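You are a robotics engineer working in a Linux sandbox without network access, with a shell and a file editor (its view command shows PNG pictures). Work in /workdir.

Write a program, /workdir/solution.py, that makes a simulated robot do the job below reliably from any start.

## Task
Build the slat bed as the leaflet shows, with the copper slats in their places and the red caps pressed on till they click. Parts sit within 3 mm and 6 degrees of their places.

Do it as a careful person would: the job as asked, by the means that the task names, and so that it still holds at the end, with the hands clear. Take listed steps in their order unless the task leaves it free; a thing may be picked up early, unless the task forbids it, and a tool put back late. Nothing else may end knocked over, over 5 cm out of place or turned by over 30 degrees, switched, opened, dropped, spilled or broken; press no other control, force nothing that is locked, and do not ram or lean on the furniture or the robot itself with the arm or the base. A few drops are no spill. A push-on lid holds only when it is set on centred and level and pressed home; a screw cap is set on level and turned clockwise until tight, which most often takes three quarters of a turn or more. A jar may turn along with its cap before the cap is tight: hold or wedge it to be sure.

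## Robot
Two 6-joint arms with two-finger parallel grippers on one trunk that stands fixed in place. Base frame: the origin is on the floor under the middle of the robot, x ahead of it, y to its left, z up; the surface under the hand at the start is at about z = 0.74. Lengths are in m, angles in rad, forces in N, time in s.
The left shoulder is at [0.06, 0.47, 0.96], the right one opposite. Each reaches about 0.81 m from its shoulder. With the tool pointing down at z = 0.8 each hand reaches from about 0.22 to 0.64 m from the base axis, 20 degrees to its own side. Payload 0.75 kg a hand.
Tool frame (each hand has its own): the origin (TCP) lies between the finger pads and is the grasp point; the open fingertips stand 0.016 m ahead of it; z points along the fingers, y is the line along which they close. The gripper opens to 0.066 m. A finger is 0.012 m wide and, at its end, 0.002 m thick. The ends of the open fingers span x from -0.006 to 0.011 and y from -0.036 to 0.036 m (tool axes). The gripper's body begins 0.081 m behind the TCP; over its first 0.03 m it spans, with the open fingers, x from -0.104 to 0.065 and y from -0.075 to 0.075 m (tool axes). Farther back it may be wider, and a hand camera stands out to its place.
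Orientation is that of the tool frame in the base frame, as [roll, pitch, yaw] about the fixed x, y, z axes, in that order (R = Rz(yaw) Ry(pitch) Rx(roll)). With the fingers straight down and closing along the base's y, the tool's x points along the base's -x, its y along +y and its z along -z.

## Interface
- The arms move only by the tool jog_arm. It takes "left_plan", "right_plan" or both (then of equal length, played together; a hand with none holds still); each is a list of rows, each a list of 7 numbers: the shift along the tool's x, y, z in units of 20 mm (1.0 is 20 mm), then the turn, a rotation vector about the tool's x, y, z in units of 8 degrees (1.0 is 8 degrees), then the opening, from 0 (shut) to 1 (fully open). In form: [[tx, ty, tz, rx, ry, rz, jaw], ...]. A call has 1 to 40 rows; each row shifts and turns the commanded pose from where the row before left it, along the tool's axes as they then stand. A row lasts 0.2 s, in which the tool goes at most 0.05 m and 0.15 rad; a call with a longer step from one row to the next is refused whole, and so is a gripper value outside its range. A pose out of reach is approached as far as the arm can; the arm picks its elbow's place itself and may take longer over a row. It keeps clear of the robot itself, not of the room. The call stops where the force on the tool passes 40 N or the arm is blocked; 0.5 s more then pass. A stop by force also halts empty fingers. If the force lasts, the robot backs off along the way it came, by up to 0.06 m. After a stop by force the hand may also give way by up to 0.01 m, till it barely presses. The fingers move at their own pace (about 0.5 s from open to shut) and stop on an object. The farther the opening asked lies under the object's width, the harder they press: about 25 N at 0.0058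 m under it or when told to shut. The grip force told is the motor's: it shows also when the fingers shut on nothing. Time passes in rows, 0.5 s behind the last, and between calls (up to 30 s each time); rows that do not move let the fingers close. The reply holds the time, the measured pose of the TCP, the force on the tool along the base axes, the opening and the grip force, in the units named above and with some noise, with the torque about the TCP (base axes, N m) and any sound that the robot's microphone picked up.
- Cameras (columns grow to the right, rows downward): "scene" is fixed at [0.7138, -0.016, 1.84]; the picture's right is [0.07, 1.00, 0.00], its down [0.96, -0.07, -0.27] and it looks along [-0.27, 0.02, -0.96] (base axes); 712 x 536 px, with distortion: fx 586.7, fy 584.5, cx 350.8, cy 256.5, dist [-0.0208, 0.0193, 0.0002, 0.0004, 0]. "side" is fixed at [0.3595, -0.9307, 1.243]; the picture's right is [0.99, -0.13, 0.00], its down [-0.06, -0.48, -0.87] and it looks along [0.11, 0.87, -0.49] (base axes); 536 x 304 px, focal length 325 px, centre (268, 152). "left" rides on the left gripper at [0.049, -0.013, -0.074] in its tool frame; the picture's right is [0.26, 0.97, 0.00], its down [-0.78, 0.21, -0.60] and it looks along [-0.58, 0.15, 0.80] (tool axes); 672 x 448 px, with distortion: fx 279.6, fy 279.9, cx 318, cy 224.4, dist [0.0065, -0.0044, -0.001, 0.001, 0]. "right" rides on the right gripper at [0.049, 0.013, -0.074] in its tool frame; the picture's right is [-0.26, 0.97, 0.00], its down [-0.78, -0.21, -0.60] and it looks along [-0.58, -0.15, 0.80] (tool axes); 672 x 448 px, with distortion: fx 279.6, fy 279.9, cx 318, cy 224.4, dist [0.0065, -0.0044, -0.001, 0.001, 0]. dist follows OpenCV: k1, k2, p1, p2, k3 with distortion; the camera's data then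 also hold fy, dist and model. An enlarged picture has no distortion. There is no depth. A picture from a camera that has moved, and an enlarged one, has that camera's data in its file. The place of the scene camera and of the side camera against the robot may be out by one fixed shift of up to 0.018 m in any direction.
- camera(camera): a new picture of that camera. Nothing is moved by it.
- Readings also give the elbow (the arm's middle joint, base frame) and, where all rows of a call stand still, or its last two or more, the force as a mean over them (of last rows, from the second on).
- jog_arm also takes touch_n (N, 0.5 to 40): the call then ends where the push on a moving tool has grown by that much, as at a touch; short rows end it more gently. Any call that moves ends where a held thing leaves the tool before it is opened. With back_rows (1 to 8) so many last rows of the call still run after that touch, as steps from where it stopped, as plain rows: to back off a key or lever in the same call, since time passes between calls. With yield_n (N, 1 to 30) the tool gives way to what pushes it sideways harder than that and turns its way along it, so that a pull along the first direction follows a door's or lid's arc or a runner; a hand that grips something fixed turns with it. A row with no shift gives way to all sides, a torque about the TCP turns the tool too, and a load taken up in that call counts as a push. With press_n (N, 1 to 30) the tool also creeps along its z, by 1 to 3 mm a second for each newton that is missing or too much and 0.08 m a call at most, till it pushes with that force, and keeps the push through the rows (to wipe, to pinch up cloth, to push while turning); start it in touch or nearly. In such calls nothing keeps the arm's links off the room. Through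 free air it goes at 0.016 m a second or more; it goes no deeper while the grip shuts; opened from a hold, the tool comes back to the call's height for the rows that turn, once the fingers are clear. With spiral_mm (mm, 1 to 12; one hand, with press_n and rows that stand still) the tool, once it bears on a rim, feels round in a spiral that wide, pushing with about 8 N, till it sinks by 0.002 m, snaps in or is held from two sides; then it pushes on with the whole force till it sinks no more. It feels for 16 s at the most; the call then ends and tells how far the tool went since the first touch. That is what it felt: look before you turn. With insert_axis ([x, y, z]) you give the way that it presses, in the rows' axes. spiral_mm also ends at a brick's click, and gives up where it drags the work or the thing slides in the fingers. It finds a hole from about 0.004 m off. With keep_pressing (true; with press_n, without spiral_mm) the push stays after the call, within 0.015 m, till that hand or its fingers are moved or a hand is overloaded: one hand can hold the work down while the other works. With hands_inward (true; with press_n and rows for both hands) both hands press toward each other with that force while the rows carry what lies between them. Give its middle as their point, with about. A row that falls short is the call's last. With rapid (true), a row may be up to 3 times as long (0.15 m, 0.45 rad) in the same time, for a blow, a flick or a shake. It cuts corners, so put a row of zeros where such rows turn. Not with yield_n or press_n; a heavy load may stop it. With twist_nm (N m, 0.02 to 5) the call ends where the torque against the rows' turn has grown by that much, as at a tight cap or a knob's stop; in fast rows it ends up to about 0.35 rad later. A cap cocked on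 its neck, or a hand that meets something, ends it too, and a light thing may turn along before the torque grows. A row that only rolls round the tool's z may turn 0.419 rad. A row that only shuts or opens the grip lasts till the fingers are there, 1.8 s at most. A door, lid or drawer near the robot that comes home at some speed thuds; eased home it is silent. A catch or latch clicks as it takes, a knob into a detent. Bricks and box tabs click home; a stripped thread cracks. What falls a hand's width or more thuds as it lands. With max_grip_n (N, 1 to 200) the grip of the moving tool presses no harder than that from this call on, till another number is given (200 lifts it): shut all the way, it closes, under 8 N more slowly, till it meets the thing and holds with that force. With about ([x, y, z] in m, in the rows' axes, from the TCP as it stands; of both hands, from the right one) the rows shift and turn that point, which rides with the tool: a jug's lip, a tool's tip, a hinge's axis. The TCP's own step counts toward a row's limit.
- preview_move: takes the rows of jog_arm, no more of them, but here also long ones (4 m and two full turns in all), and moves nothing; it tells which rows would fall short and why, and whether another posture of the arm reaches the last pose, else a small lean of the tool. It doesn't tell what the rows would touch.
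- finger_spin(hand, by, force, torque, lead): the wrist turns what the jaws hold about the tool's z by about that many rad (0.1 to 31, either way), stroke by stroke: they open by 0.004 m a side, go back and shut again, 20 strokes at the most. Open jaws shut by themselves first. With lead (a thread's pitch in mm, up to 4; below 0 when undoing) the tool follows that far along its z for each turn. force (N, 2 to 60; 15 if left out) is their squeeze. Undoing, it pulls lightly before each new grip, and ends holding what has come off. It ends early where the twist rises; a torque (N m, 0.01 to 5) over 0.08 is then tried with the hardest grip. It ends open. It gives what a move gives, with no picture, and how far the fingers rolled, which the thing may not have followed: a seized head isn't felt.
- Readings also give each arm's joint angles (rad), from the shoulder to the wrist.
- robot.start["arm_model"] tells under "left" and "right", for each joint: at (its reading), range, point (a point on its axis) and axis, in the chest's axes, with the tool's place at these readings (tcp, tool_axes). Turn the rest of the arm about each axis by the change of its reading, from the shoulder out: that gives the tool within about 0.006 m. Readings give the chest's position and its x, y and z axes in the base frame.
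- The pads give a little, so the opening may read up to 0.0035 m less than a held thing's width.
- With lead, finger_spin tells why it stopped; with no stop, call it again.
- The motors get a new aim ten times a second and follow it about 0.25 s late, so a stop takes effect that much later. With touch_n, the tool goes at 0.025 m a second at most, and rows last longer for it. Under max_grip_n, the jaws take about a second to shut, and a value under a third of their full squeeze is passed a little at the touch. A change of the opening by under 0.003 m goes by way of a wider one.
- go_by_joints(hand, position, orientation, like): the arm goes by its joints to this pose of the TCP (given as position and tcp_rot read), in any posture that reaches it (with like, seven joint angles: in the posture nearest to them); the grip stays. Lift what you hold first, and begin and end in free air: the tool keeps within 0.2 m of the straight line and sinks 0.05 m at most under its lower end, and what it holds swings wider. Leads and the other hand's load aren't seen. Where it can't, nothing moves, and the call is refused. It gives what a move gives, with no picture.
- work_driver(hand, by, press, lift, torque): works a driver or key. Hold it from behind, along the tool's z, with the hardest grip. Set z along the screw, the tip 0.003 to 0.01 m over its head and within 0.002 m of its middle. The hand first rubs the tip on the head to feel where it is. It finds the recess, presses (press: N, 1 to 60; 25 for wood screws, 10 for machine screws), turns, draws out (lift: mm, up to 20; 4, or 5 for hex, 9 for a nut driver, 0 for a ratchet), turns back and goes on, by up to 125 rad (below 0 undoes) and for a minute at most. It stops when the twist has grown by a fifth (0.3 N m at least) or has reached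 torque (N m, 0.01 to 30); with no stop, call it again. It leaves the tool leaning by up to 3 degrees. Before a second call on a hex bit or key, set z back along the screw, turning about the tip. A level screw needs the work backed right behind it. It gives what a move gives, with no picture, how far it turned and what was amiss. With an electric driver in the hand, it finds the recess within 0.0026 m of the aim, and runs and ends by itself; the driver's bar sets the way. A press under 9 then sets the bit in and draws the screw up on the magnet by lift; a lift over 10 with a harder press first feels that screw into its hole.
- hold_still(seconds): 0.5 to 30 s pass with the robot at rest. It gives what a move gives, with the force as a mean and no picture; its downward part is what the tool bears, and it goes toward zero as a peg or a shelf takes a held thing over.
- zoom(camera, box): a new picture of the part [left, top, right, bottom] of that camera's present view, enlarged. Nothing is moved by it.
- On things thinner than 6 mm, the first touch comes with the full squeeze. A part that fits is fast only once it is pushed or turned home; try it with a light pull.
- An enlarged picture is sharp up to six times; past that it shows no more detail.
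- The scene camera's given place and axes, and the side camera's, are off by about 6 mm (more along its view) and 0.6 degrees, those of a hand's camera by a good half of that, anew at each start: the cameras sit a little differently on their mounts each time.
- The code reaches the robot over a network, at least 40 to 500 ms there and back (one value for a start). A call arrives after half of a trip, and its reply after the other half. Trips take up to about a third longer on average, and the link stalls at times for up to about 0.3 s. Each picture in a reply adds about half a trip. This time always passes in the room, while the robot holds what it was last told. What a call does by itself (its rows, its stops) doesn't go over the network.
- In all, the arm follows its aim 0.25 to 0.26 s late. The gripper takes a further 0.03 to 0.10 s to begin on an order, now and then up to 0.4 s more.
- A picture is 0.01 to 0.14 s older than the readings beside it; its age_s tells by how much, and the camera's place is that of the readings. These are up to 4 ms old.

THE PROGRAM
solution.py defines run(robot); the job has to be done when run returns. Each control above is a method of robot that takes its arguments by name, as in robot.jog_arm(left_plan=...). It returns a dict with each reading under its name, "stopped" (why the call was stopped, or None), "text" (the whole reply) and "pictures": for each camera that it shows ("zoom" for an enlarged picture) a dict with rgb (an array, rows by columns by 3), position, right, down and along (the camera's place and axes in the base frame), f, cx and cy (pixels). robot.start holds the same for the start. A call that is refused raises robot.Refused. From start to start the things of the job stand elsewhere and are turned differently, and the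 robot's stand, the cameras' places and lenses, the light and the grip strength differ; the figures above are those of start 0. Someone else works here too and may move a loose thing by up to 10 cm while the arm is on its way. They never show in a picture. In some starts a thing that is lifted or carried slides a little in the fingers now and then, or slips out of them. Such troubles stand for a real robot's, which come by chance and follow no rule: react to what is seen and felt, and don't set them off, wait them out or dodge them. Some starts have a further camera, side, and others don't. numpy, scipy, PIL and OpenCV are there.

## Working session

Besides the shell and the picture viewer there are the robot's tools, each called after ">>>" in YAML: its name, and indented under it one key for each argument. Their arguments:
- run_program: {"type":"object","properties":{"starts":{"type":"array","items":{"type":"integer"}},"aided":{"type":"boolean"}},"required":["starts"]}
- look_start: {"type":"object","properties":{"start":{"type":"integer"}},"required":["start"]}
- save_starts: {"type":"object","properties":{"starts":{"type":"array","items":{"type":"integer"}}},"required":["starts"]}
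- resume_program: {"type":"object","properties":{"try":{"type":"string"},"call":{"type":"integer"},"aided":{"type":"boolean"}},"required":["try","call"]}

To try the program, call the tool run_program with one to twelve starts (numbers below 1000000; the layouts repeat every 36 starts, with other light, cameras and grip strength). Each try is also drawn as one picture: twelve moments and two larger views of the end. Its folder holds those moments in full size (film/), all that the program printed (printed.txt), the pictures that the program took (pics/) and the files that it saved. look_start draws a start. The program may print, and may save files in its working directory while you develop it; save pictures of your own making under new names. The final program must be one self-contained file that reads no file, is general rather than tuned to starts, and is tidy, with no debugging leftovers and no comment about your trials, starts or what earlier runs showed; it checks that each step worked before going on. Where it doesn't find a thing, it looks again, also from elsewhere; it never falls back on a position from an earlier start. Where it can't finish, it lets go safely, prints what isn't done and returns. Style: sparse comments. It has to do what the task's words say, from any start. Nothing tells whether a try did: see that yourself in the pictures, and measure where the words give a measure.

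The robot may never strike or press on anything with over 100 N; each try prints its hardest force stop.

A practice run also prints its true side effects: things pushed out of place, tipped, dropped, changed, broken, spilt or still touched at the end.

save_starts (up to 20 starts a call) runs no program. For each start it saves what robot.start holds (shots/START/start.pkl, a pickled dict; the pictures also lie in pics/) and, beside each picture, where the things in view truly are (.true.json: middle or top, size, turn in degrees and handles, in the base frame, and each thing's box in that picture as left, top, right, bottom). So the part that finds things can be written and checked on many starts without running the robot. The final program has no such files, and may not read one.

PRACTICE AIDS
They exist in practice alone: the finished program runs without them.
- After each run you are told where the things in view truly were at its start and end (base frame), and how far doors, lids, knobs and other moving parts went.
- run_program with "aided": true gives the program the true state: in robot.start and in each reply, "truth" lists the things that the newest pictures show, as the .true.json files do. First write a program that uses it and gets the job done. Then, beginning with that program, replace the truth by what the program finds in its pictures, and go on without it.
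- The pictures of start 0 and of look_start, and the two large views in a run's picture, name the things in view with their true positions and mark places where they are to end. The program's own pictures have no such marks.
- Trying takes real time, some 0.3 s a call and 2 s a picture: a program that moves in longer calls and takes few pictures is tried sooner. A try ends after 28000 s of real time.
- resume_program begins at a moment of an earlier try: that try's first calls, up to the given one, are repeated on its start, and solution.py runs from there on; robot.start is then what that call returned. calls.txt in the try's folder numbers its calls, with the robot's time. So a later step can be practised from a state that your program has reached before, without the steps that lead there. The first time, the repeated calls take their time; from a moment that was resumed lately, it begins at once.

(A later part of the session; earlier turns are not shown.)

```bash
cd /workdir && cat src/d_cell.py && sed -n 1,400p src/e_job.py
```

```text
# ---------------------------------------------------------------- the robot

class Cell:
    """Moves the arms, takes pictures and keeps what is known of the table."""

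    def __init__(self, robot):
        self.robot, self.world, start = robot, World(), robot.start
        self.arms = [Arm(self.world, start, side) for side in ("left", "right")]
        self.pictures = start["pictures"]
        self.scene = Node(self.world, camera_pose(self.pictures["scene"]), spread((11, 11, 14), 0.6))
        self.lenses = {name: Node(self.world, pose(), spread(0, 0)) for name in ("scene", "left", "right")}
        self.things, self.bounds = [], []
        self.adrift = True
        self.part = None        # the part being worked on

    def other(self, arm):
        return self.arms[arm is self.arms[0]]

    def bodies(self, *but):
        return [thing.body for thing in self.things if thing not in but]

    def arm_bodies(self):
        return [body for arm in self.arms for body in arm.bodies(loaded=False)]

    def fit_to(self, view, things):
        return Fit(view, things, lambda: self.bodies() + (view.arms or self.arm_bodies()))

    def act(self, control, **arguments):
        try:
            reply = control(**arguments)
        except self.robot.Refused as refusal:
            stopped = str(refusal)
        else:
            stopped = reply["stopped"]
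            if self.part and re.search(r"heard:.*(snap|click)", reply["text"]):
                self.part.clicked = True
            for arm in self.arms:
                arm.update(reply)
        if stopped:
            self.adrift = True
            for arm in self.arms:
                arm.aim_at(arm.q)
            raise Trouble(stopped)

    def send(self, aims, wait=0):
        """Plays aims, given for one arm or both, after so many rows that leave time for the jaws."""
        rows = {arm: [[0] * 6] * wait + arm.rows(aims[arm]) for arm in aims}
        count = max(map(len, rows.values())) + 2
        plans = {arm.side + "_plan": [row + [arm.asked / FULL_OPENING] for row in (plan + [[0] * 6] * count)[:count]]
                 for arm, plan in rows.items()}
        for i in range(0, count, 40):
            self.act(self.robot.jog_arm, **{name: plan[i:i + 40] for name, plan in plans.items()})

    def move(self, arm, postures, opening=None):
        if opening is not None:
            arm.asked = opening
        self.send({arm: arm.lead(postures)}, wait=0 if opening is None else 2)
        if arm.lost:
            raise Trouble(f"the {arm.held.name} is no longer in the hand")

    def jump(self, arm, q):
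        """Goes to a posture by the joints, which also makes the commanded pose a known one."""
        T = pose(arm.shoulder) @ links(q)[2]
        angles = [np.arctan2(T[2, 1], T[2, 2]), -np.arcsin(T[2, 0]), yaw_of(T)]
        arm.aim_at(q)
        self.act(self.robot.go_by_joints, hand=arm.side, position=T[:3, 3].tolist(),
                 orientation=list(map(float, angles)), like=np.insert(q * arm.signs, 2, 0).tolist())

    def crowded(self, arm, postures, room=0.02):
        others = self.other(arm).bodies()
        return any(gap(arm.bodies(q), others, room) < room for q in postures[::-2])

    def rise(self, arm):
        """Postures that take the hand, or what it holds, up to where it can travel."""
        short = CRUISE - lowest(arm.bodies())
        if short < 3 * MM:
            return []
        clear = backed(arm.T, min(0.035, short))
        if arm.held or arm.solve(clear) is None:
            clear = arm.drawn_in(raised(arm.T, min(0.045, short)))
        top = raised(clear, arm.T[2, 3] + short + MM - clear[2, 3])
        return arm.line(top) if arm.held and arm.solve(top) is not None else arm.line(clear, arm.drawn_in(top))

    def passage(self, arm, first, last, room):
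        """A swing between two postures that keeps off the other arm, drawn in or turned aside if need be."""
        def detours(q):
            drawn_in = np.r_[q[0], -0.35, 1.95, q[3:]]
            aside = [q + np.r_[turn, -0.1, 0.15, 0, 0, 0] for turn in (0.3, -0.3, 0.6, -0.6)]
            return [[], [(q + drawn_in) / 2], [drawn_in]] + [[via] for via in aside]

        @functools.lru_cache(None)
        def leg(a, b):
            path = arm.swing(np.array(a), np.array(b))
            free = not self.crowded(arm, path, room) and all(gap(arm.bodies(q), bounds) > 0 for q in path[::2])
            return path if free else None

        bounds = self.bounds if all(gap(arm.bodies(q), self.bounds) > 0 for q in (first, last)) else []
        ways = [[first, *out, *back, last] for out in detours(first) for back in detours(last)]
        for stops in sorted(ways, key=lambda w: len(w) / 10 + np.linalg.norm(np.diff(w, axis=0)[:, :3], axis=1).sum()):
            legs = [(tuple(a), tuple(b)) for a, b in zip(stops, stops[1:])]
            if all(leg(*ends) for ends in legs):
                return [q for ends in legs for q in leg(*ends)]
        return None

    def travel(self, arm, q, then=(), opening=None):
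        """Goes up, over to a posture and on along straight lines; an idle other arm makes way."""
        up, onward, other = self.rise(arm), arm.line(*then, start=arm.bodies(q)[0][1]), self.other(arm)
        first = (up or [arm.q])[-1]
        if not (other.held or other.busy or q is arm.rest) and self.crowded(arm, up + arm.swing(first, q) + onward):
            self.travel(other, other.rest)
        path = self.passage(arm, first, q, 0.02) or self.passage(arm, first, q, 0.008)
        if path is None or self.crowded(arm, onward, 0.008):
            raise Trouble("the arms are in each other's way")
        if up and opening is not None:
            self.move(arm, up)
            up = []
        self.move(arm, up + path + onward, opening)

    def park(self):
        for arm in sorted(self.arms, key=lambda a: -a.T[2, 3]):
            if self.adrift or abs(arm.q - arm.rest).max() > 0.1:
                self.travel(arm, arm.rest, opening=None if arm.held else FULL_OPENING)
        if self.adrift:
            for arm in self.arms:
                self.jump(arm, arm.rest)
            self.adrift = False

    def shoot(self, arm=None, focus=None):
        """A picture by the scene camera or a hand's, enlarged around the focus points if any."""
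        name = arm.side if arm else "scene"
        lens = self.lenses[name]
        if arm:
            lens.reset(pose(), spread(0.15, 0.06), arm.camera)
        else:
            lens.reset(pose(), spread((0.3, 0.3, 1), 0.02), self.scene)
        picture = None
        if focus is not None:
            data, local = self.pictures[name], carry(inv(lens.T), focus)
            size = np.array(data["rgb"].shape[1::-1])
            u = (data["cx"], data["cy"]) + data["f"] * local[:, :2] / np.maximum(local[:, 2:], 0.03)
            half = size / 2 * max(1 / 6, (np.ptp(u, axis=0) / size).max())
            if (half < 0.4 * size).all():
                middle = np.clip((u.min(0) + u.max(0)) / 2, half, size - half)
                box = np.r_[middle - half, middle + half].tolist()
                picture = self.robot.zoom(camera=name, box=box)["pictures"]["zoom"]
        return View(picture or self.robot.camera(camera=name)["pictures"][name], lens,
                    None if arm else self.arm_bodies())

    def rating(self, fit):
        """The share of its first thing's edges that a fit finds, unless it sinks that thing or puts it on a twin."""
        main = fit.things[0]
        shape = main.shape
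        middle = carry(fit.T, shape.box.mean(0))
        places = [carry(inv(t.T), middle) for t in self.things if t.shape is shape and t is not main]
        on_twin = any(((at > shape.low - 2 * MM) & (at < shape.high + 2 * MM)).all() for at in places)
        sunk = lowest([(shape, fit.T)]) < TABLE - 4 * MM
        return 0 if fit.count[main] < 8 or on_twin or sunk else fit.share[main]

    def match(self, view, things, leeway=(), least=0.45):
        """Fits things to a picture, and takes the result if the first of them is really there.

        A poor fit is tried again with the leeway: nodes and how much further they may have moved."""
        main, fit = things[0], self.fit_to(view, things)
        for node, sigma in leeway:
            if fit.count[main] >= 8 and self.rating(fit) < main.shape.usual:
                tight = self.world.cov.copy()
                node.loosen(sigma)
                wider = self.fit_to(view, things)
                if self.rating(wider) > max(0.6, self.rating(fit) + 0.13):
                    fit = wider
                else:
                    self.world.cov = tight
        if self.rating(fit) < least:
            return False
        fit.accept()
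        return True

    def around(self, thing, margin=0.02):
        return carry(thing.T, corners(*zip(thing.shape.low - margin, thing.shape.high + margin)))


# ---------------------------------------------------------------- the job

# seat: pose in the frame; entry: height over the seat at which the part begins to go in;
# depth: how far it is lowered from there to see whether it does
Step = namedtuple("Step", "name kind seat entry depth")
# turn: the turn of the part, among those that leave it alike, in which the hand takes it
Leg = namedtuple("Leg", "arm turn end")


def seat(x, y, z, yaw=0.0):
    return flat(x * MM, y * MM, z * MM, yaw)


def leaflet():
    steel = [slot for slot in range(1, 11) if slot not in COPPER_SLOTS]
    slat_base = COMB_BASE + NOTCH_FLOOR
    steps = [Step("pan", PAN, seat(0, 0, FLOOR), 0, 0)]
    steps += [Step("comb", COMB, seat(0, y, COMB_BASE), (BLOCK_TOP - COMB_BASE) * MM, 0.015) for y in (COMB_Y, -COMB_Y)]
    steps += [Step(name, SLAT, seat(NOTCHES[slot - 1], 0, slat_base, np.pi / 2), (COMB_TOP - NOTCH_FLOOR) * MM, 0.012)
              for name, slots in (("copper slat", COPPER_SLOTS), ("steel slat", steel)) for slot in slots]
    steps += [Step("fence", FENCE, seat(0, y, BLOCK_TOP), (PIN_TOP - BLOCK_TOP) * MM, 0.009) for y in (PIN_Y, -PIN_Y)]
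    steps += [Step("cap", CAP, seat(x, y, CAP_REST), (PIN_TOP - CAP_REST) * MM, 0.006)
              for x in (PIN_X, -PIN_X) for y in (PIN_Y, -PIN_Y)]
    return steps


ROUGH = spread((5, 5, 0.3), (0.1, 0.1, 1.5))
ROCKED = spread(1.5, (0.8, 0.5, 0.5))
IN_HOLDER = spread((1.2, 0.5, 0.3), (0.5, 0.1, 0.25))
IN_PADS = spread((1.2, 0.25, 1.2), (0.4, 1.0, 0.25))
SLIP = spread((1.5, 0.05, 1.5), (0.1, 1.5, 0.05))
SETTLE = spread(1.5, (1.5, 0.7, 0.7))
TUMBLED = spread((5, 2, 2), (5, 1.5, 1.5))
EASY = 2.5                      # cost of a route that is neither steep nor far stretched


class Job(Cell):
    def __init__(self, robot):
        super().__init__(robot)
        self.todo = leaflet()
        self.frame = self.tray = self.rack = None
        self.edge = None

    # ------------------------------------------------------------ finding things

    def add(self, name, shape, T, sigma, kind=None, parent=None):
        self.things.append(Thing(name, shape, Node(self.world, T, sigma, parent), kind))
        return self.things[-1]

    def parts(self, name):
        return [t for t in self.things if t.name.endswith(name)]

    def grounded(self, T):
        """The pose set down on the floor of a tray or on the table."""
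        on_tray = any((abs(carry(inv(t.T), T[:3, 3]))[:2] < t.shape.high[:2]).all() for t in (self.tray, self.rack) if t)
        return flat(T[0, 3], T[1, 3], TABLE + TRAY_FLOOR * MM * on_tray, yaw_of(T))

    def contents(self, holder):
        return [t for t in self.things if t.node.parent is holder.node]

    def places(self, thing, view):
        """Where an overview shows what may be the thing, on the table or a tray."""
        twins = [t for t in self.parts(thing.name) if t is not thing and t.T[2, 3] > TABLE - 0.01]
        old, eye = thing.T, view.node.T[:3, 3]
        for T in sorted(candidates(view, thing.name), key=lambda T: np.linalg.norm(T[:2, 3] - old[:2, 3]) > 0.15):
            ray = (raised(T, 0.012)[:3, 3] - eye) / (T[2, 3] + 0.012 - eye[2])
            if any(distance_to(*t.body, (eye + ray * (t.T[2, 3] + 0.01 - eye[2]))[None], 0.02) < 0.01 for t in twins):
                continue
            if thing.kind:
                T = self.grounded(T @ flat(0, 0, 0, yaw_of(self.tray.T) * (thing.kind is CAP)))
                if T[0, 3] < self.edge - 0.04 or gap([(thing.shape, raised(T, 0.002))], self.bounds + [self.rack.body]) <= 0:
                    continue
            ahead = (self.frame.T[:3, 3] - T[:3, 3]) @ T[:3, 1] if thing is self.tray else old[:3, 0] @ T[:3, 0]
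            yield T if ahead >= 0 else T @ flat(0, 0, 0, np.pi)

    def locate(self, thing, view, arm):
        """Tries the places where a thing has been and those an overview suggests, each with an enlarged picture."""
        old, parent = thing.node.local, thing.node.parent
        for T, holder in thing.homes + [(T, None) for T in self.places(thing, view)]:
            thing.node.reset(T, 2 * SETTLE if holder else ROUGH * (1, 1, 1, 1, 1, thing.kind is not CAP), holder)
            if holder is None:
                self.follow(thing, arm.camera if arm else self.scene)
            context = self.contents(thing) + [t for t in self.things if t.node is holder]
            if self.match(self.shoot(arm, self.around(thing, 0.03)), [thing] + context):
                return True
        thing.node.reset(old, ROUGH, parent)
        return False

    def follow(self, thing, camera):
        """A place read off a picture shares that camera's error."""
        eye, at, S = camera.T[:3, 3], thing.T[:3, 3], camera.sensitivity()
        shift = S[:3] + np.cross(S[3:].T, at).T
        shift -= np.outer((at - eye) / (at - eye)[2], shift[2])
        shift -= np.outer(np.cross((0, 0, 1), at), S[5])
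        G = np.eye(len(self.world.x))
        G[thing.node.slots] += np.linalg.solve(thing.node.axes(), np.vstack([shift, np.zeros((2, len(G))), S[5]]))
        self.world.cov = G @ self.world.cov @ G.T

    def overviews(self):
        """Pictures of the table: by the scene camera, then from above by each free hand."""
        for _ in range(2):
            self.park()
            yield self.shoot(), None
        for arm, side in itertools.product(self.arms, (0.08, 0.35)):
            target = np.array([self.edge + 0.2, side * arm.outward, TABLE])
            options = [q for q in arm.viewpoints(target, (0.42, 0.35), (70, 55), (0, -30, 30))
                       if gap(arm.bodies(q), self.bounds) > 0.015]
            if options and not arm.held:
                self.travel(arm, options[0], opening=FULL_OPENING)
                yield self.shoot(arm), arm

    def find(self, *missing):
        for view, arm in self.overviews():
            missing = [thing for thing in missing if not self.locate(thing, view, arm)]
            if not missing:
                return
        raise Trouble(f"cannot find the {missing[0].name}")

    def survey(self):
        away = flat(0, 0, 0)
        for arm in self.arms:
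            self.jump(arm, arm.rest)
< truncated lines 306-308 >
..., FRAME, away, ROUGH)
        self.tray = self.add("tray", TRAY, away, ROUGH)
        self.rack = self.add("rack", RACK, away, ROUGH)
        for y in TRAY_COMBS:
            self.add("comb", COMB.shape, seat(0, y, HOLDER_FLOOR), IN_HOLDER, COMB, self.tray.node)
        for y in NOTCHES:
            self.add("slat", SLAT.shape, seat(0, y, HOLDER_FLOOR), IN_HOLDER, SLAT, self.rack.node)
        self.find(self.frame, self.tray, self.rack)
        far = max(t.box()[:, 0].max() for t in (self.frame, self.tray, self.rack))
        self.bounds = [(BACKDROP, flat(far + 0.04, 0, TABLE))]
        self.tell_slats()
        self.find(*(self.add(kind.name, kind.shape, away, ROUGH, kind) for kind in (PAN, FENCE, FENCE)))

    def find_caps(self):
        self.park()
        self.edge = Chart(self.shoot(), 0).table_edge()
        self.things = [t for t in self.things if t.kind is not CAP]
        self.find(*(self.add("cap", CAP.shape, flat(0, 0, 0), ROUGH, CAP) for _ in range(4)))

    def tell_slats(self):
        view = self.shoot(focus=self.around(self.rack))
        top = np.linspace((-0.055, 0, 0.039), (0.055, 0, 0.039), 40)

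        def redness(slat):
            colour = view.colour(carry(slat.T, top))
            return np.median(colour[:, 0] - colour[:, 2])

        for rank, slat in enumerate(sorted(self.parts("slat"), key=redness, reverse=True)):
            slat.name = "copper slat" if rank < len(COPPER_SLOTS) else "steel slat"

    def calibrate(self, arm):
        """Looks at known things from the postures in which the arm is least known."""
        supply = min((self.tray, self.rack), key=lambda t: np.linalg.norm(t.T[:3, 3] - arm.shoulder))
        middle = (self.frame.T[:3, 3] + supply.T[:3, 3]) / 2
        options = []
        for distances in ((0.24, 0.33), (0.42,), (0.5,), (0.6,)):
            if len(options) < 15:
                options += [(q, target) for target in (self.frame.T[:3, 3], middle)
                            for q in arm.viewpoints(target + (0, 0, 0.03), distances, (35, 55, 80), range(-60, 61, 30))
                            if gap(arm.bodies(q), self.bounds) > 0.015]

        def ignorance(option):
            now, arm.joints.q = arm.q, option[0]
            value = doubt(arm.tool, self.frame.node, carry(arm.T, [(0.15, 0, 0), (0, 0.15, 0), (-0.15, 0, 0)]))
            arm.joints.q = now
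            return value

        seen = 0
        for _ in range(min(9, len(options))):
            first = min(options, key=lambda o: strain(o[0]) + abs(o[0][3:]).max() / 3 + (o[1] is middle))
            q, _ = choice = max(options, key=ignorance) if seen else first
            options = [o for o in options if o is not choice]
            self.travel(arm, q)
            context = [supply] + self.contents(supply) + self.parts("fence") if seen else []
            seen += self.match(self.shoot(arm), [self.frame] + context)
            if seen == 5:
                return
        raise Trouble(f"the {arm.side} camera does not make out the frame")

    # ------------------------------------------------------------ planning

    def has_room(self, hold, opening, obstacles, room=1.5 * MM):
        hand = gripper(hold.tool, opening)
        return lowest(hand) > TABLE + 1.5 * MM and gap(hand[1:], obstacles, 0.008) >= 0.008 \
            and gap(hand[:1], obstacles, 0.002) >= room

    def route(self, part, goal, start=None, limit=np.inf):
        """The legs that take a part to a pose: one, or two with a handover. No goal: just a handover."""
        kind, obstacles = part.kind, self.bodies(part) + self.bounds
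        holder = next((arm for arm in self.arms if arm.held is part and start is None), None)
        starts, ends, verdicts = {}, {}, {}
        for arm in self.arms:
            choice = grips(kind)
            if arm is holder:
                choice = [Grip(inv(part.T) @ arm.T, arm.grip.spot)]
                starts[arm] = [Hold(0, choice[0], part.T, arm.T, arm.q)]
                verdicts[id(starts[arm][0])] = True
            else:
                starts[arm] = [] if holder else holds(arm, kind, part.T if start is None else start, choice)
            choice = [grip for grip in choice if grip.proper]
            if goal is None:
                ends[arm] = [Hold(grip.cost, grip, None, None, arm.rest) for grip in choice]
            else:
                ends[arm] = holds(arm, kind, goal, choice)

        def free(hold, opening):
            if id(hold) not in verdicts:
                verdicts[id(hold)] = hold.tool is None or self.has_room(hold, opening, obstacles)
            return verdicts[id(hold)]

        options = [(a.cost + b.cost + 0.08 * abs(a.q - b.q).max(), arm, a, arm, b)
                   for arm in self.arms for a in starts[arm] for b in ends[arm] if a.grip is b.grip and goal is not None]
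        if kind is not CAP:
            options += [(a.cost + b.cost + 2.5, arm, a, self.other(arm), b)
                        for arm in self.arms for a in starts[arm] for b in ends[self.other(arm)]]
        tries = itertools.count()
        for cost, giver, first, taker, last in sorted(options, key=lambda o: o[0]):
            if cost > limit or not (free(first, first.grip.wide) and free(last, last.grip.width + kind.slack * MM)):
                continue
            if giver is taker:
                return [Leg(giver, inv(part.T) @ first.at, last)]
            for turn in (0, 1):
                if grips_agree(first.grip, last.grip, turn) and next(tries) < 60:
                    if meeting := self.meeting(giver, first, taker, last, turn):
                        return [Leg(giver, inv(part.T) @ first.at, meeting), Leg(taker, flat(0, 0, 0, np.pi * turn), last)]
        return None

    def meeting(self, giver, first, taker, last, turn):
        """How the giver holds a part out so that the taker can reach its grip."""
        options, tilt = [], pose(R=rot_x(-first.grip.spot.roll / 2))
        for x, y, yaw in itertools.product((0.32, 0.39), (-0.08, 0, 0.08), np.radians(range(0, 360, 30))):
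            pair = []
            for arm, hold, k in ((giver, first, 0), (taker, last, turn)):
                at = flat(x, y, CRUISE + 0.01, yaw) @ tilt @ flat(0, 0, 0, np.pi * k)
                tool = at @ hold.grip.T
                q = arm.solve(tool, 0.08)
                if q is None or arm.solve(backed(tool, 0.09), 0.02) is None:
                    break
                pair.append(Hold(strain(q) + 0.1 * abs(q - hold.q).max(), hold.grip, at, tool, q))
            else:
                options.append(pair)
        for a, b in sorted(options, key=lambda pair: pair[0].cost + pair[1].cost)[:6]:
            apart = gap(giver.bodies(a.q, a.grip.wide, False), taker.bodies(b.q, 0.03, False), 0.015)
            if a.cost + b.cost < 2 and apart >= 0.015:
                return a
        return None

    def free_spots(self, keep_clear=()):
        """Places on the table or the trays where a cap can stand with room for the fingers."""
        ring = np.array(circle(0, 0, 0.003, 0.028, 12) + circle(0, 0, 0.003, 0.014, 6) + [(0, 0, 0.003)])
        outer = np.array(circle(0, 0, 0.03, 0.04, 16))
        span = np.vstack([self.tray.box(), self.rack.box()])
        bodies = self.bodies() + self.bounds + list(keep_clear)
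        for x in np.arange(self.edge + 0.03, span[:, 0].max(), 0.02):
            for y in np.arange(span[:, 1].min(), span[:, 1].max(), 0.02):
                T = self.grounded(flat(x, y, TABLE))
                points = carry(T, np.vstack([ring, outer]))
                if all(distance_to(*body, points, 0.002) >= 0.002 for body in bodies):
                    yield T

    # ------------------------------------------------------------ taking and putting

    def neighbours(self, part):
        holder = next((t for t in self.things if t.node is part.node.parent), None)
        if holder is None:
            return []
        near = [t for t in self.contents(holder) if t is not part and gap([t.body], [part.body], 0.04) < 0.04]
        return [holder] + near

    def poise(self, arm, thing, grip):
        """Looks at a thing from above the grip."""
        self.travel(arm, arm.need(arm.lookout(thing.T @ grip)), opening=FULL_OPENING)
        giver = self.other(arm)
        if giver.held is thing:
            node, sigma = giver.pads, SLIP
        else:
            upright = abs(thing.T[2, :3])
            shift = (1, 0.5, 0.2) if thing.node.parent else 1.5 - 1.3 * upright
            node, sigma = thing.node, spread(shift, 0.1 + 0.2 * upright)
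        node.loosen(sigma)
        if not self.match(self.shoot(arm), [thing] + self.neighbours(thing), [(node, 4 * sigma)]):
            raise Trouble(f"the {thing.name} is not where it was")

    def grasp(self, arm, thing, turn, grip):
        tool, spot, up = thing.T @ turn @ grip.T, grip.spot, rot_x(grip.spot.roll)[:, 2]
        depth = ((thing.shape.box @ up).max() - spot.tip * MM + 0.005) / -(grip.T[:3, 2] @ up)
        self.move(arm, arm.line(backed(tool, depth), raised(tool, -spot.push * MM)), grip.wide)
        if max(arm.miss(tool, [PAD])) > 5 * MM:
            raise Trouble(f"the fingers do not get down to the {thing.name}")
        self.move(arm, [], 0)
        if not max(0.8 * MM, grip.width - 3.5 * MM) < arm.opening < grip.width + 2.5 * MM:
            raise Trouble(f"the fingers missed the {thing.name}")

    def take(self, arm, part, turn, grip):
        giver = self.other(arm)
        self.poise(arm, part, turn @ grip.T)
        if giver.held is not part:
            part.homes = [(part.node.local, part.node.parent)]
        self.grasp(arm, part, turn, grip)
        slide = untwist(inv(part.T @ turn @ grip.T) @ arm.T) * (1, 0, 1, 0, 1, 0)
        arm.pads.reset(pose(PAD), IN_PADS if grip.proper else 2 * IN_PADS, arm.tool)
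        part.node.reset(inv(grip.T @ twist(slide) @ pose(PAD)), spread(0, 0), arm.pads)
        arm.held, arm.grip, part.clicked = part, grip, False
        if giver.held is part:
            giver.held = None
            self.move(giver, [], giver.grip.wide)
            self.move(giver, giver.line(backed(giver.T, 0.08)))

    def fetch(self, part, legs):
        """Takes a part and hands it on if need be. Returns the hand that then has it."""
        self.part = part
        for arm, turn, end in legs:
            if arm.held is not part:
                self.take(arm, part, turn, end.grip)
            if arm is not legs[-1].arm:
                self.travel(arm, end.q)
        return arm

    def release(self, arm, holder=None):
        part, arm.held = arm.held, None
        part.node.reset(part.T if holder is None else inv(holder.T) @ part.T, SETTLE, holder)
        self.move(arm, [], arm.grip.width + part.kind.slack * MM)

    def watch(self, watcher, part, normal, elevations=(18, 28, 40)):
        """Posts a free hand where its camera has a good view of one side of a part."""
        worker = self.other(watcher)
        busy, marks = worker.bodies(), carry(part.T, part.shape.skin[::max(1, len(part.shape.skin) // 40)])
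        target, solid = marks.mean(0), worker.bodies(loaded=False) + self.bodies(part)

        def merit(q):
            own = watcher.bodies(q, FULL_OPENING)
            camera = own[0][1] @ watcher.camera.local
            local, sight = carry(inv(camera), marks), target - camera[:3, 3]
            seen = (abs(local[:, :2]) < local[:, 2:] * (1.0, 0.7)).all(1) & ~hidden(camera[:3, 3], marks, solid + own[:1])
            distance = np.linalg.norm(sight)
            return seen.mean() * (0.3 + abs(sight @ normal) / distance) / np.sqrt(distance)

        options = watcher.viewpoints(target, (0.27, 0.35, 0.45), elevations, (-75, -50, -25, 0, 25, 50))
        ranked = sorted([(merit(q) - 0.3 * strain(q), q) for q in options] + [(1.35 * merit(watcher.q), None)],
                        key=lambda o: -o[0])
        for _, q in ranked:
            if q is None:
                return self.move(watcher, [], FULL_OPENING) if watcher.asked < FULL_OPENING else None
            if gap(watcher.bodies(q, FULL_OPENING), busy + self.bounds, 0.04) >= 0.04 \
                    and not self.crowded(watcher, watcher.swing(watcher.q, q)):
                return self.travel(watcher, q, opening=FULL_OPENING)

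    def inspect(self, arm, part):
        """Measures a part against the frame, with as many cameras as it takes."""
        context = [self.frame] + [t for t in self.contents(self.frame) if t.kind in (COMB, FENCE) and t is not part]
        focus, seen = self.around(part, 0.045 if part.kind is CAP else 0.025), 0
        node, sigma = (arm.pads, SLIP) if arm.held else (part.node, SETTLE)
        node.loosen(sigma)
        for camera, box in ((self.other(arm), focus), (arm, None), (None, focus)):
            seen += self.match(self.shoot(camera, box), [part] + context, [(node, 2.5 * sigma), (node, 6 * sigma)])
            if seen > 1 and doubt(part.node, self.frame.node, part.box()) < 0.45 * MM:
                break
        if not seen:
            raise Trouble(f"lost sight of the {part.name}")

    def offsets(self, part, goal):
        """How far the lower corners of a part lie from a pose in the frame: along, across and over it."""
        ends = part.shape.box[::2] * (part.kind is not CAP, part.kind is PAN, 0)
        return carry(inv(goal) @ inv(self.frame.T) @ part.T, ends) - ends

    def sits(self, part, step):
        return all(arm.held is not part for arm in self.arms) and any(
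            abs(self.offsets(part, step.seat @ flat(0, 0, 0, yaw))).max() < 2.5 * MM for yaw in (0, np.pi))

    def insert(self, arm, step, goal):
        """Lowers the held part into its seat; where it catches, lifts it and aims off by what it missed."""
        part, aim = arm.held, np.zeros(6)

        def tool_at(height):
            return self.frame.T @ raised(goal @ twist(aim), height) @ inv(part.T) @ arm.T

        hover, engaged = step.entry + 0.014, max(0, step.entry - step.depth)
        over = tool_at(max(hover, CRUISE - (self.frame.T @ goal)[2, 3]))
        self.travel(arm, arm.need(arm.drawn_in(over)), [tool_at(hover)])
        self.watch(self.other(arm), part, part.T[:3, 1])
        part.homes.append((goal, self.frame.node))
        for _ in range(8):
            self.inspect(arm, part)
            self.move(arm, arm.line(tool_at(step.entry + 0.004), tool_at(engaged)))
            self.inspect(arm, part)
            offsets, miss = self.offsets(part, goal), untwist(inv(self.frame.T @ goal) @ part.T)
            if offsets[:, 2].max() < engaged + max(0.002, step.depth / 2) \
                    and abs(offsets[:, :2]).max() < (3 if step.entry else 1.6) * MM:
                home = raised(arm.T, -offsets[:, 2].mean() - 1.5 * MM)
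                if step.entry:
                    self.move(arm, arm.line(home))
                if arm.miss(home, [PAD])[1] < 6 * MM or step.kind is CAP:
                    return self.release(arm, self.frame.node)
            miss[0] -= np.clip(miss[4] / np.radians(2), -1, 1) * MM
```

```bash
cd /workdir && sed -n 400,800p src/e_job.py
```

```text
            miss[0] -= np.clip(miss[4] / np.radians(2), -1, 1) * MM
            aim = np.clip(aim - miss * (0.6, 0.6, 0, 0, 0, 0.5), -spread(4, 1), spread(4, 1))
            self.move(arm, arm.line(raised(arm.T, 0.01), tool_at(hover)))
        raise Trouble(f"the {part.name} does not go in")

    def set_down(self, arm, T):
        part = arm.held
        tool = T @ inv(part.T) @ arm.T
        over = arm.drawn_in(raised(tool, CRUISE - T[2, 3]))
        self.travel(arm, arm.need(over), [raised(tool, 0.01), raised(tool, -2 * MM)])
        self.release(arm)
        part.node.reset(self.grounded(part.T), ROUGH / 2)

    def stand_up(self, slat):
        """Pinches the end of a slat that leans on its neighbour, which brings it upright over its foot."""
        foot = flat(*slat.T[:3, 3], yaw_of(slat.T))
        aside = 0.01 * (slat.T[:3, 2] @ foot[:3, 1]) * foot[:3, 1]
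        play, obstacles = 2 * np.linalg.norm(aside), self.bodies() + self.bounds
        options = [(hold.cost - room / MM, arm, hold) for arm in self.arms
                   for hold in holds(arm, SLAT_END, pose(aside) @ foot, grips(SLAT_END))
                   for room in (1.5 * MM, 0, -1.5 * MM) if self.has_room(hold, hold.grip.wide + play, obstacles, room)]
        if not options:
            raise Trouble("a fallen slat is out of reach")
        _, arm, hold = min(options, key=lambda o: o[0])
        grip = inv(slat.T) @ hold.tool
        self.poise(arm, slat, grip)
        tool = slat.T @ grip
        self.move(arm, arm.line(backed(tool, 0.045), tool), hold.grip.wide + play)
        for share in (0.5, 1):
            self.move(arm, arm.line(pose(-share * aside) @ tool), hold.grip.wide + (1 - share) * play)
        self.move(arm, [], 0)
        self.move(arm, [], hold.grip.wide)
        slat.node.reset(foot, SETTLE)
        self.part = slat
        self.recover()

    def clear_away(self, cap, swept):
        for T in sorted(self.free_spots(swept), key=nearness(cap.T))[:40]:
            if legs := self.route(cap, T):
                return self.set_down(self.fetch(cap, legs), legs[0].end.at)
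        raise Trouble("no place to stand a cap")

    def relay(self, caps, goal):
        """Stands one of the caps on the table, or on a free pin, from where a hand can take it to the goal."""
        def remoteness(spot):
            return max(np.linalg.norm(arm.shoulder - spot[0][:3, 3]) for arm in self.arms) + 0.06 * bool(spot[1])

        spots = sorted(((T, None) for T in self.free_spots()), key=remoteness)[:30]
        spots += [(self.frame.T @ step.seat, step) for step in self.todo[1:]
                  if not any(self.sits(cap, step) for cap in self.parts("cap"))]
        for cap, (T, step) in itertools.product(caps, sorted(spots, key=remoteness)):
            if self.route(cap, goal, T, EASY) and (legs := self.route(cap, T)):
                arm, at = self.fetch(cap, legs), legs[0].end.at
                self.insert(arm, step, inv(self.frame.T) @ at) if step else self.set_down(arm, at)
                return True
        return False

    def thumb(self, cap, top):
        """An arm and a pose in which its shut fingertips rest on a cap's top."""
        options = []
        for arm, heading, lean in itertools.product(self.arms, range(0, 360, 20), (0, 10, 20, 30, 40, 48)):
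            R = pointing(np.radians(heading), np.radians(lean))
            tool = pose(top - R @ (0.009 if lean else 0.0035, 0, 0.0165), R)
            q = arm.solve(tool, 0.03)
            if q is not None and arm.solve(arm.lookout(tool)) is not None:
                options.append((strain(q) + (lean / 30) ** 2 + 0.3 * abs(q - arm.q).max(), arm, tool))
        for _, arm, tool in sorted(options, key=lambda o: o[0]):
            if gap(gripper(raised(tool, 0.003), 0), self.bodies(cap) + self.bounds, 0.005) >= 0.005:
                return arm, tool
        raise Trouble("a cap is out of reach")

    def press(self, cap, step):
        """Pushes a cap down with the shut fingertips, harder and harder until it has clicked."""
        arm, tool = self.thumb(cap, carry(self.frame.T @ step.seat, (0, 0, (CAP_TOP - 0.5) * MM)))
        self.travel(arm, arm.need(arm.lookout(tool)), opening=0)
        self.move(arm, arm.line(raised(tool, 0.015), tool))
        easy, drift = arm.aim, np.zeros(3)
        for force in (8, 14, 19, 23, 27, 31):
            J = joint_axes(arm.q, pose(-links(arm.q)[2][:3, 3]))
            drift = drift + 0.7 * (arm.T - tool)[:3, 3] * (1, 1, 0)
            aim = easy - GIVE * J[2] * force - np.linalg.solve(J, np.r_[drift, 0, 0, 0])
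            self.send({arm: list(np.linspace(arm.aim, aim, 4)[1:])})
            if cap.clicked and force > 15 or arm.miss(tool, [PAD])[0] > 0.008:
                break
        self.send({arm: list(np.linspace(arm.aim, easy, 4)[1:])})
        self.move(arm, arm.line(raised(tool, 0.02), arm.lookout(tool)))
        self.move(arm, [], FULL_OPENING)
        return arm

    def fasten(self, cap, step):
        self.part = cap
        for _ in range(3):
            arm = self.press(cap, step)
            cap.node.loosen(spread((0.5, 0.5, 2), (1, 1, 0)))
            self.verify(arm, cap, step)
            if cap.clicked:
                return
        if self.offsets(cap, step.seat)[0, 2] > -0.7 * MM:
            raise Trouble("a cap does not click")

    def verify(self, arm, part, step):
        self.inspect(arm, part)
        if not self.sits(part, step):
            raise Trouble(f"the {part.name} does not sit right")

    def choose(self, step):
        """A loose part for a step and its route. If none has a good one, a part is first passed on."""
        def best(limit=np.inf):
            loose = [arm.held for arm in self.arms if arm.held] or [
                t for t in self.parts(step.name) if t.seat is None and not (t.kind is CAP and t.clicked)]
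            loose.sort(key=lambda t: (t is not self.part, nearness(goal)(t.T)))
            return loose, next(((t, legs) for t in loose if (legs := self.route(t, goal, limit=limit))), None)

        goal = self.frame.T @ step.seat
        loose, choice = best(EASY if step.kind is CAP else np.inf)
        if choice is None:
            if step.kind is CAP:
                self.relay(loose, goal)
            elif legs := self.route(loose[0], None):
                self.fetch(loose[0], legs)
            elif leaning := [slat for slat in self.parts("slat") if 0.3 < slat.T[2, 2] < 0.97]:
                self.stand_up(leaning[0])
            _, choice = best()
        if choice is None:
            raise Trouble(f"no way to take a {step.name} to its place")
        return choice

    def fit(self, step):
        part = next((t for t in self.parts(step.name) if t.seat is None and self.sits(t, step)), None)
        if part is None:
            part, legs = self.choose(step)
            goal = inv(self.frame.T) @ legs[-1].end.at
            arm = self.fetch(part, legs)
            self.insert(arm, step, goal)
            self.move(arm, self.rise(arm))
            self.move(arm, [], FULL_OPENING)
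            self.verify(arm, part, step)
        if step.kind is CAP:
            self.fasten(part, step)
        part.seat, self.part = step.seat, None

    # ------------------------------------------------------------ the frame

    def reach_cost(self, centres, yaws, reach):
        """How awkward the remaining steps are with the frame at each of these places."""
        lengthwise = np.c_[np.cos(yaws), np.sin(yaws)]
        crosswise = lengthwise[:, ::-1] * (-1, 1)
        total = 0
        for step in self.todo:
            supply = np.mean([t.T[:3, 3] for t in self.parts(step.name) if t.seat is None], axis=0)
            home = min(self.arms, key=lambda a: np.linalg.norm(a.shoulder - supply))
            spot = centres + step.seat[0, 3] * lengthwise + step.seat[1, 3] * crosswise
            axis = crosswise if step.kind is SLAT else lengthwise
            costs = []
            for arm in self.arms:
                way = spot - arm.shoulder[:2]
                distance = np.linalg.norm(way, axis=1)
                along = distance if step.kind is CAP else abs((way * axis).sum(1))
                spare = reach ** 2 - distance ** 2 + along ** 2
                gain = {"cap": 0.1, "pan": 0.125}.get(step.name, 0.16)
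                stretch = np.maximum(0, along - np.sqrt(np.maximum(spare, 0))) / gain
                costs.append(np.where((spare < 0) | (stretch > 1), 30 + 100 * distance, stretch ** 2)
                             + 0.35 * (arm is not home))
            total = total + np.minimum(*costs)
        return total

    def frame_goal(self):
        """The place for the frame that best trades reach against the way there."""
        here = self.frame.T
        moves = corners(np.arange(-0.2, 0.021, 0.01), np.arange(-0.08, 0.081, 0.01), np.radians(range(-30, 31, 10)))
        moves[abs(moves) < 1e-9] = 0
        centres, yaws = here[:2, 3] + moves[:, :2], yaw_of(here) + moves[:, 2]
        fixed = [t for t in self.things if t.kind is not CAP and self.frame.node not in t.node.lineage()]
        points = np.vstack([carry(t.T, t.shape.skin[::3])[:, :2] for t in fixed])
        points = points[np.linalg.norm(points - here[:2, 3], axis=1) < 0.4]

        def room(move):
            local = (points - here[:2, 3] - move[:2]) @ rot_z(yaw_of(here) + move[2])[:2, :2]
            return (abs(local) - FRAME.high[:2]).max(1).min()

        near_side = centres[:, 0] - np.c_[abs(np.cos(yaws)), abs(np.sin(yaws))] @ FRAME.high[:2]
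        cost = self.reach_cost(centres, yaws, 0.585) + 1.5 * moves.any(1) + 10 * np.linalg.norm(moves[:, :2], axis=1) \
            + 5 * abs(moves[:, 2]) + 30 * np.maximum(0, self.edge - near_side) + 100 * (centres[:, 0] < self.edge + 0.06)
        needed = min(0.015, room(np.zeros(3)) - 2 * MM)
        best = next(i for i in np.argsort(cost) if all(room(moves[i] * share) >= needed for share in (1, 0.66, 0.33)))
        return flat(*centres[best], TABLE, yaws[best]) if moves[best].any() else None

    def sliding_grips(self, goal):
        """Grips on the frame's walls, for both hands if they can, that pull it straight to the goal."""
        here, obstacles = self.frame.T, self.bodies(self.frame, *self.contents(self.frame)) + self.bounds
        pull = (goal - here)[:3, 3] + (-1e-3, 0, 0)
        pull /= np.linalg.norm(pull)
        options = {arm: [] for arm in self.arms}
        for arm, (kind, yaw) in itertools.product(self.arms, ((LONG_WALL, 0), (END_WALL, np.pi / 2))):
            for hold in holds(arm, kind, here @ flat(0, 0, 0, yaw), grips(kind)):
                last = goal @ inv(here) @ hold.tool
                q = arm.solve(last, 0.06)
                above = arm.solve(arm.lookout(hold.tool))
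                if q is not None and above is not None and hold.tool[:3, 3] @ pull > here[:3, 3] @ pull - 0.05 \
                        and self.has_room(hold, hold.grip.wide, self.bodies() + self.bounds) \
                        and gap(gripper(last, 0.03), obstacles, 0.008) >= 0.008:
                    lever = hold.tool[:3, 3] - here[:3, 3]
                    options[arm].append((0.5 * (hold.cost + strain(q)) - 5 * lever @ pull, np.cross(pull, lever)[2],
                                         arm, hold, (above, hold.q, q)))
        teams = [(a[0] + b[0] + ((a[1] + b[1]) / 0.07) ** 2 + (0.15 / (abs(a[1] - b[1]) + 0.02)) ** 2, (a, b))
                 for a, b in itertools.product(*options.values())]
        teams += [(a[0] + (a[1] / 0.03) ** 2 + 12, (a,)) for arm in self.arms for a in options[arm]]
        for _, team in sorted(teams, key=lambda t: t[0]):
            if len(team) == 1 or all(gap(self.arms[0].bodies(a, 0.04), self.arms[1].bodies(b, 0.04)) >= 0.02
                                     for a, b in itertools.product(team[0][-1], team[1][-1])):
                return [(arm, inv(here) @ hold.at, hold.grip) for _, _, arm, hold, _ in team]
        raise Trouble("the frame is out of reach")

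    def slide(self, goal):
        team = self.sliding_grips(goal)
        hands, goal = [arm for arm, *_ in team], inv(self.frame.T) @ goal
        for arm, turn, grip in team:
            self.poise(arm, self.frame, turn @ grip.T)
            arm.busy = True
        for arm, turn, grip in team:
            self.grasp(arm, self.frame, turn, grip)
        goal, targets = self.frame.T @ goal, {arm: arm.T for arm in hands}
        for _ in range(14):
            here = self.frame.T
            left = untwist(inv(here) @ goal)
            size = max(np.linalg.norm(left[:3]), abs(left[5]) * 0.2)
            if size < 0.006 or any(arm.miss(targets[arm], [PAD])[0] > 0.035 for arm in hands):
                break
            shift = here @ twist(left * min(1, 0.025 / size)) @ inv(here)
            before = np.mean([arm.T[:3, 3] for arm in hands], axis=0)
            self.send({arm: arm.lead([arm.need(between(targets[arm], shift @ targets[arm], share)) for share in eased(5)])
                       for arm in hands})
            targets = {arm: shift @ T for arm, T in targets.items()}
            moved = np.mean([arm.T[:3, 3] for arm in hands], axis=0) - before
            self.frame.node.reset(flat(*(here[:2, 3] + moved[:2]), TABLE, yaw_of(here)), ROUGH)
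            self.follow(self.frame, self.scene)
            if not self.match(self.shoot(focus=self.around(self.frame)), [self.frame]):
                break
        self.send({arm: list(np.linspace(arm.aim, arm.q - trail(arm.q).mean(0), 4)[1:]) for arm in hands})
        for arm, _, grip in team:
            self.move(arm, [], grip.wide)
        for arm in hands:
            self.move(arm, self.rise(arm))
            arm.busy = False
        self.frame.node.loosen(ROCKED)
        for camera in [None] + hands:
            self.match(self.shoot(camera, None if camera else self.around(self.frame)), [self.frame])

    def place_frame(self):
        """Slides the frame to where every place in it can be reached, if it is not there."""
        for _ in range(3):
            goal = self.frame_goal()
            if goal is None:
                return
            swept = [(SWEEP, between(self.frame.T, goal, share)) for share in (0, 0.5, 1, 1.1)]
            for cap in self.parts("cap"):
                if cap.seat is None and gap([cap.body], swept) < 0.02:
                    self.clear_away(cap, swept)
            self.slide(goal)

    # ------------------------------------------------------------ the whole

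    def hunt(self, part):
        """Makes sure of a part that may have fallen, whichever way up, with all cameras at once."""
        guesses = [(part.node.local, part.node.parent)] + part.homes
        if part.kind is CAP:
            part.node.reset(min(self.places(part, self.shoot()), key=nearness(part.T), default=part.T), ROUGH)
        last, focus = part.T, self.around(part, 0.06)
        views = [self.shoot(focus=focus)]
        for arm in sorted(self.arms, key=lambda a: np.linalg.norm(a.shoulder - last[:3, 3])):
            self.watch(arm, part, np.eye(3)[2], (40, 55, 70))
        views += [self.shoot(arm, focus) for arm in self.arms]
        views = [view for view in views if (abs(view.pixel(last[:3, 3]) / view.size - 0.5) < 0.45).all()]
        return self.identify(part, views, last, guesses)

    def identify(self, part, views, last, guesses):
        """Fits the guesses, and what a search adds to them, to all views, and keeps the best."""
        guesses = [(T, SETTLE if holder else TUMBLED, holder) for T, holder in guesses]
        part.node.reset(flat(0, 0, 0), ROUGH)
        near = [t for t in self.things if distance_to(*t.body, last[None, :3, 3], 0.1) < 0.1]
        for view in views if near else []:
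            self.match(view, sorted(near, key=lambda t: t.kind is not None)[:6])
        if part.kind is CAP:
            spot = min((T for view in views for T in self.places(part, view)), key=nearness(last), default=last)
            lying = pose((-CAP_TOP / 2 * MM, 0, 0.008), rot_y(np.pi / 2))
            guesses = [guess for guess in guesses if guess[2]] + [(spot, spread((4, 4, 1), 0.1), None)]
            guesses += [(spot @ flat(0, 0, 0, yaw) @ lying, spread((1, 4, 4), (8, 0.1, 0)), None)
                        for yaw in np.radians(range(0, 360, 24))]
        else:
            for view in views:
                view.explain(self.bodies() + (view.arms or self.arm_bodies()))
            guesses += [(T, TUMBLED, None) for T in tumbles(part.shape, last, views)]
        before, results = (self.world.x, self.world.cov), []
        for T, sigma, holder in guesses:
            self.world.x, self.world.cov = (a.copy() for a in before)
            part.node.reset(T, sigma, holder)
            for view in views:
                self.match(view, [part], least=0.3)
            fits = [self.fit_to(view, [part]) for view in views]
            rating = np.average([self.rating(fit) for fit in fits], weights=[fit.count[part] + 1 for fit in fits])
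            results.append((rating + 0.03 * bool(holder) + 0.03 * (part.T[2, 2] > 0.99), T, holder, self.world.x, self.world.cov))
        rating, part.node.nominal, part.node.parent, self.world.x, self.world.cov = max(results, key=lambda r: r[0])
        return rating > part.shape.usual - 0.12

    def recover(self):
        """Frees the hands after a step went wrong, and makes sure of the frame and the part in question."""
        for arm in self.arms:
            arm.busy = False
            if arm.lost:
                arm.held.node.reset(self.grounded(arm.held.T), ROUGH)
                arm.held = None
        for arm in self.arms:
            if not arm.held and arm.asked < FULL_OPENING:
                self.move(arm, [], min(FULL_OPENING, max(arm.asked, arm.opening + 0.007)))
        self.park()
        part = None if any(arm.held for arm in self.arms) else self.part
        holders = [node for _, node in part.homes] + [part.node.parent] if part else []
        for thing in [self.frame] + [t for t in (self.tray, self.rack) if t.node in holders]:
            if not self.match(self.shoot(focus=self.around(thing)), [thing] + self.contents(thing), [(thing.node, ROUGH)]):
                self.find(thing)
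        if part and not self.hunt(part):
            self.find(part)

    def attempt(self, action, *args):
        troubles = []
        while len(troubles) < 7:
            try:
                if troubles:
                    self.recover()
                return action(*args)
            except Trouble as trouble:
                troubles.append(trouble)
        raise troubles[-1]

    def order_caps(self):
        """The pins nearest to the caps come last: till then they can serve to pass a cap on."""
        supply = np.mean([cap.T[:3, 3] for cap in self.parts("cap")], axis=0)
        home = min((arm.shoulder for arm in self.arms), key=lambda at: np.linalg.norm(at - supply))
        self.todo[-4:] = sorted(self.todo[-4:], key=lambda s: -np.linalg.norm((self.frame.T @ s.seat)[:3, 3] - home))

    def build(self):
        self.survey()
        for arm in self.arms:
            self.attempt(self.calibrate, arm)
        self.attempt(self.find_caps)
        self.attempt(self.place_frame)
        self.order_caps()
        while self.todo:
            self.attempt(self.fit, self.todo[0])
            self.todo.pop(0)
        self.attempt(self.park)

    def let_go(self):
        """Puts what is still held back where it came from, and takes the hands away."""
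        for arm in self.arms:
            arm.busy = False
            with contextlib.suppress(Trouble):
                if arm.held:
                    part, (T, holder) = arm.held, arm.held.homes[0]
                    legs = self.route(part, holder.T @ T if holder else T) or self.route(part, self.grounded(part.T))
                    if legs:
                        self.set_down(self.fetch(part, legs), legs[-1].end.at)
        for arm in self.arms:
            with contextlib.suppress(Trouble):
                if arm.held:
                    self.release(arm)
        with contextlib.suppress(Trouble):
            self.park()


def run(robot):
    job = Job(robot)
    try:
        job.build()
    except Trouble as trouble:
        job.let_go()
        print(f"Stopped: {trouble}. Not in place: {', '.join(step.name for step in job.todo) or 'nothing'}.")
    else:
        print("The slat bed is built.")
```

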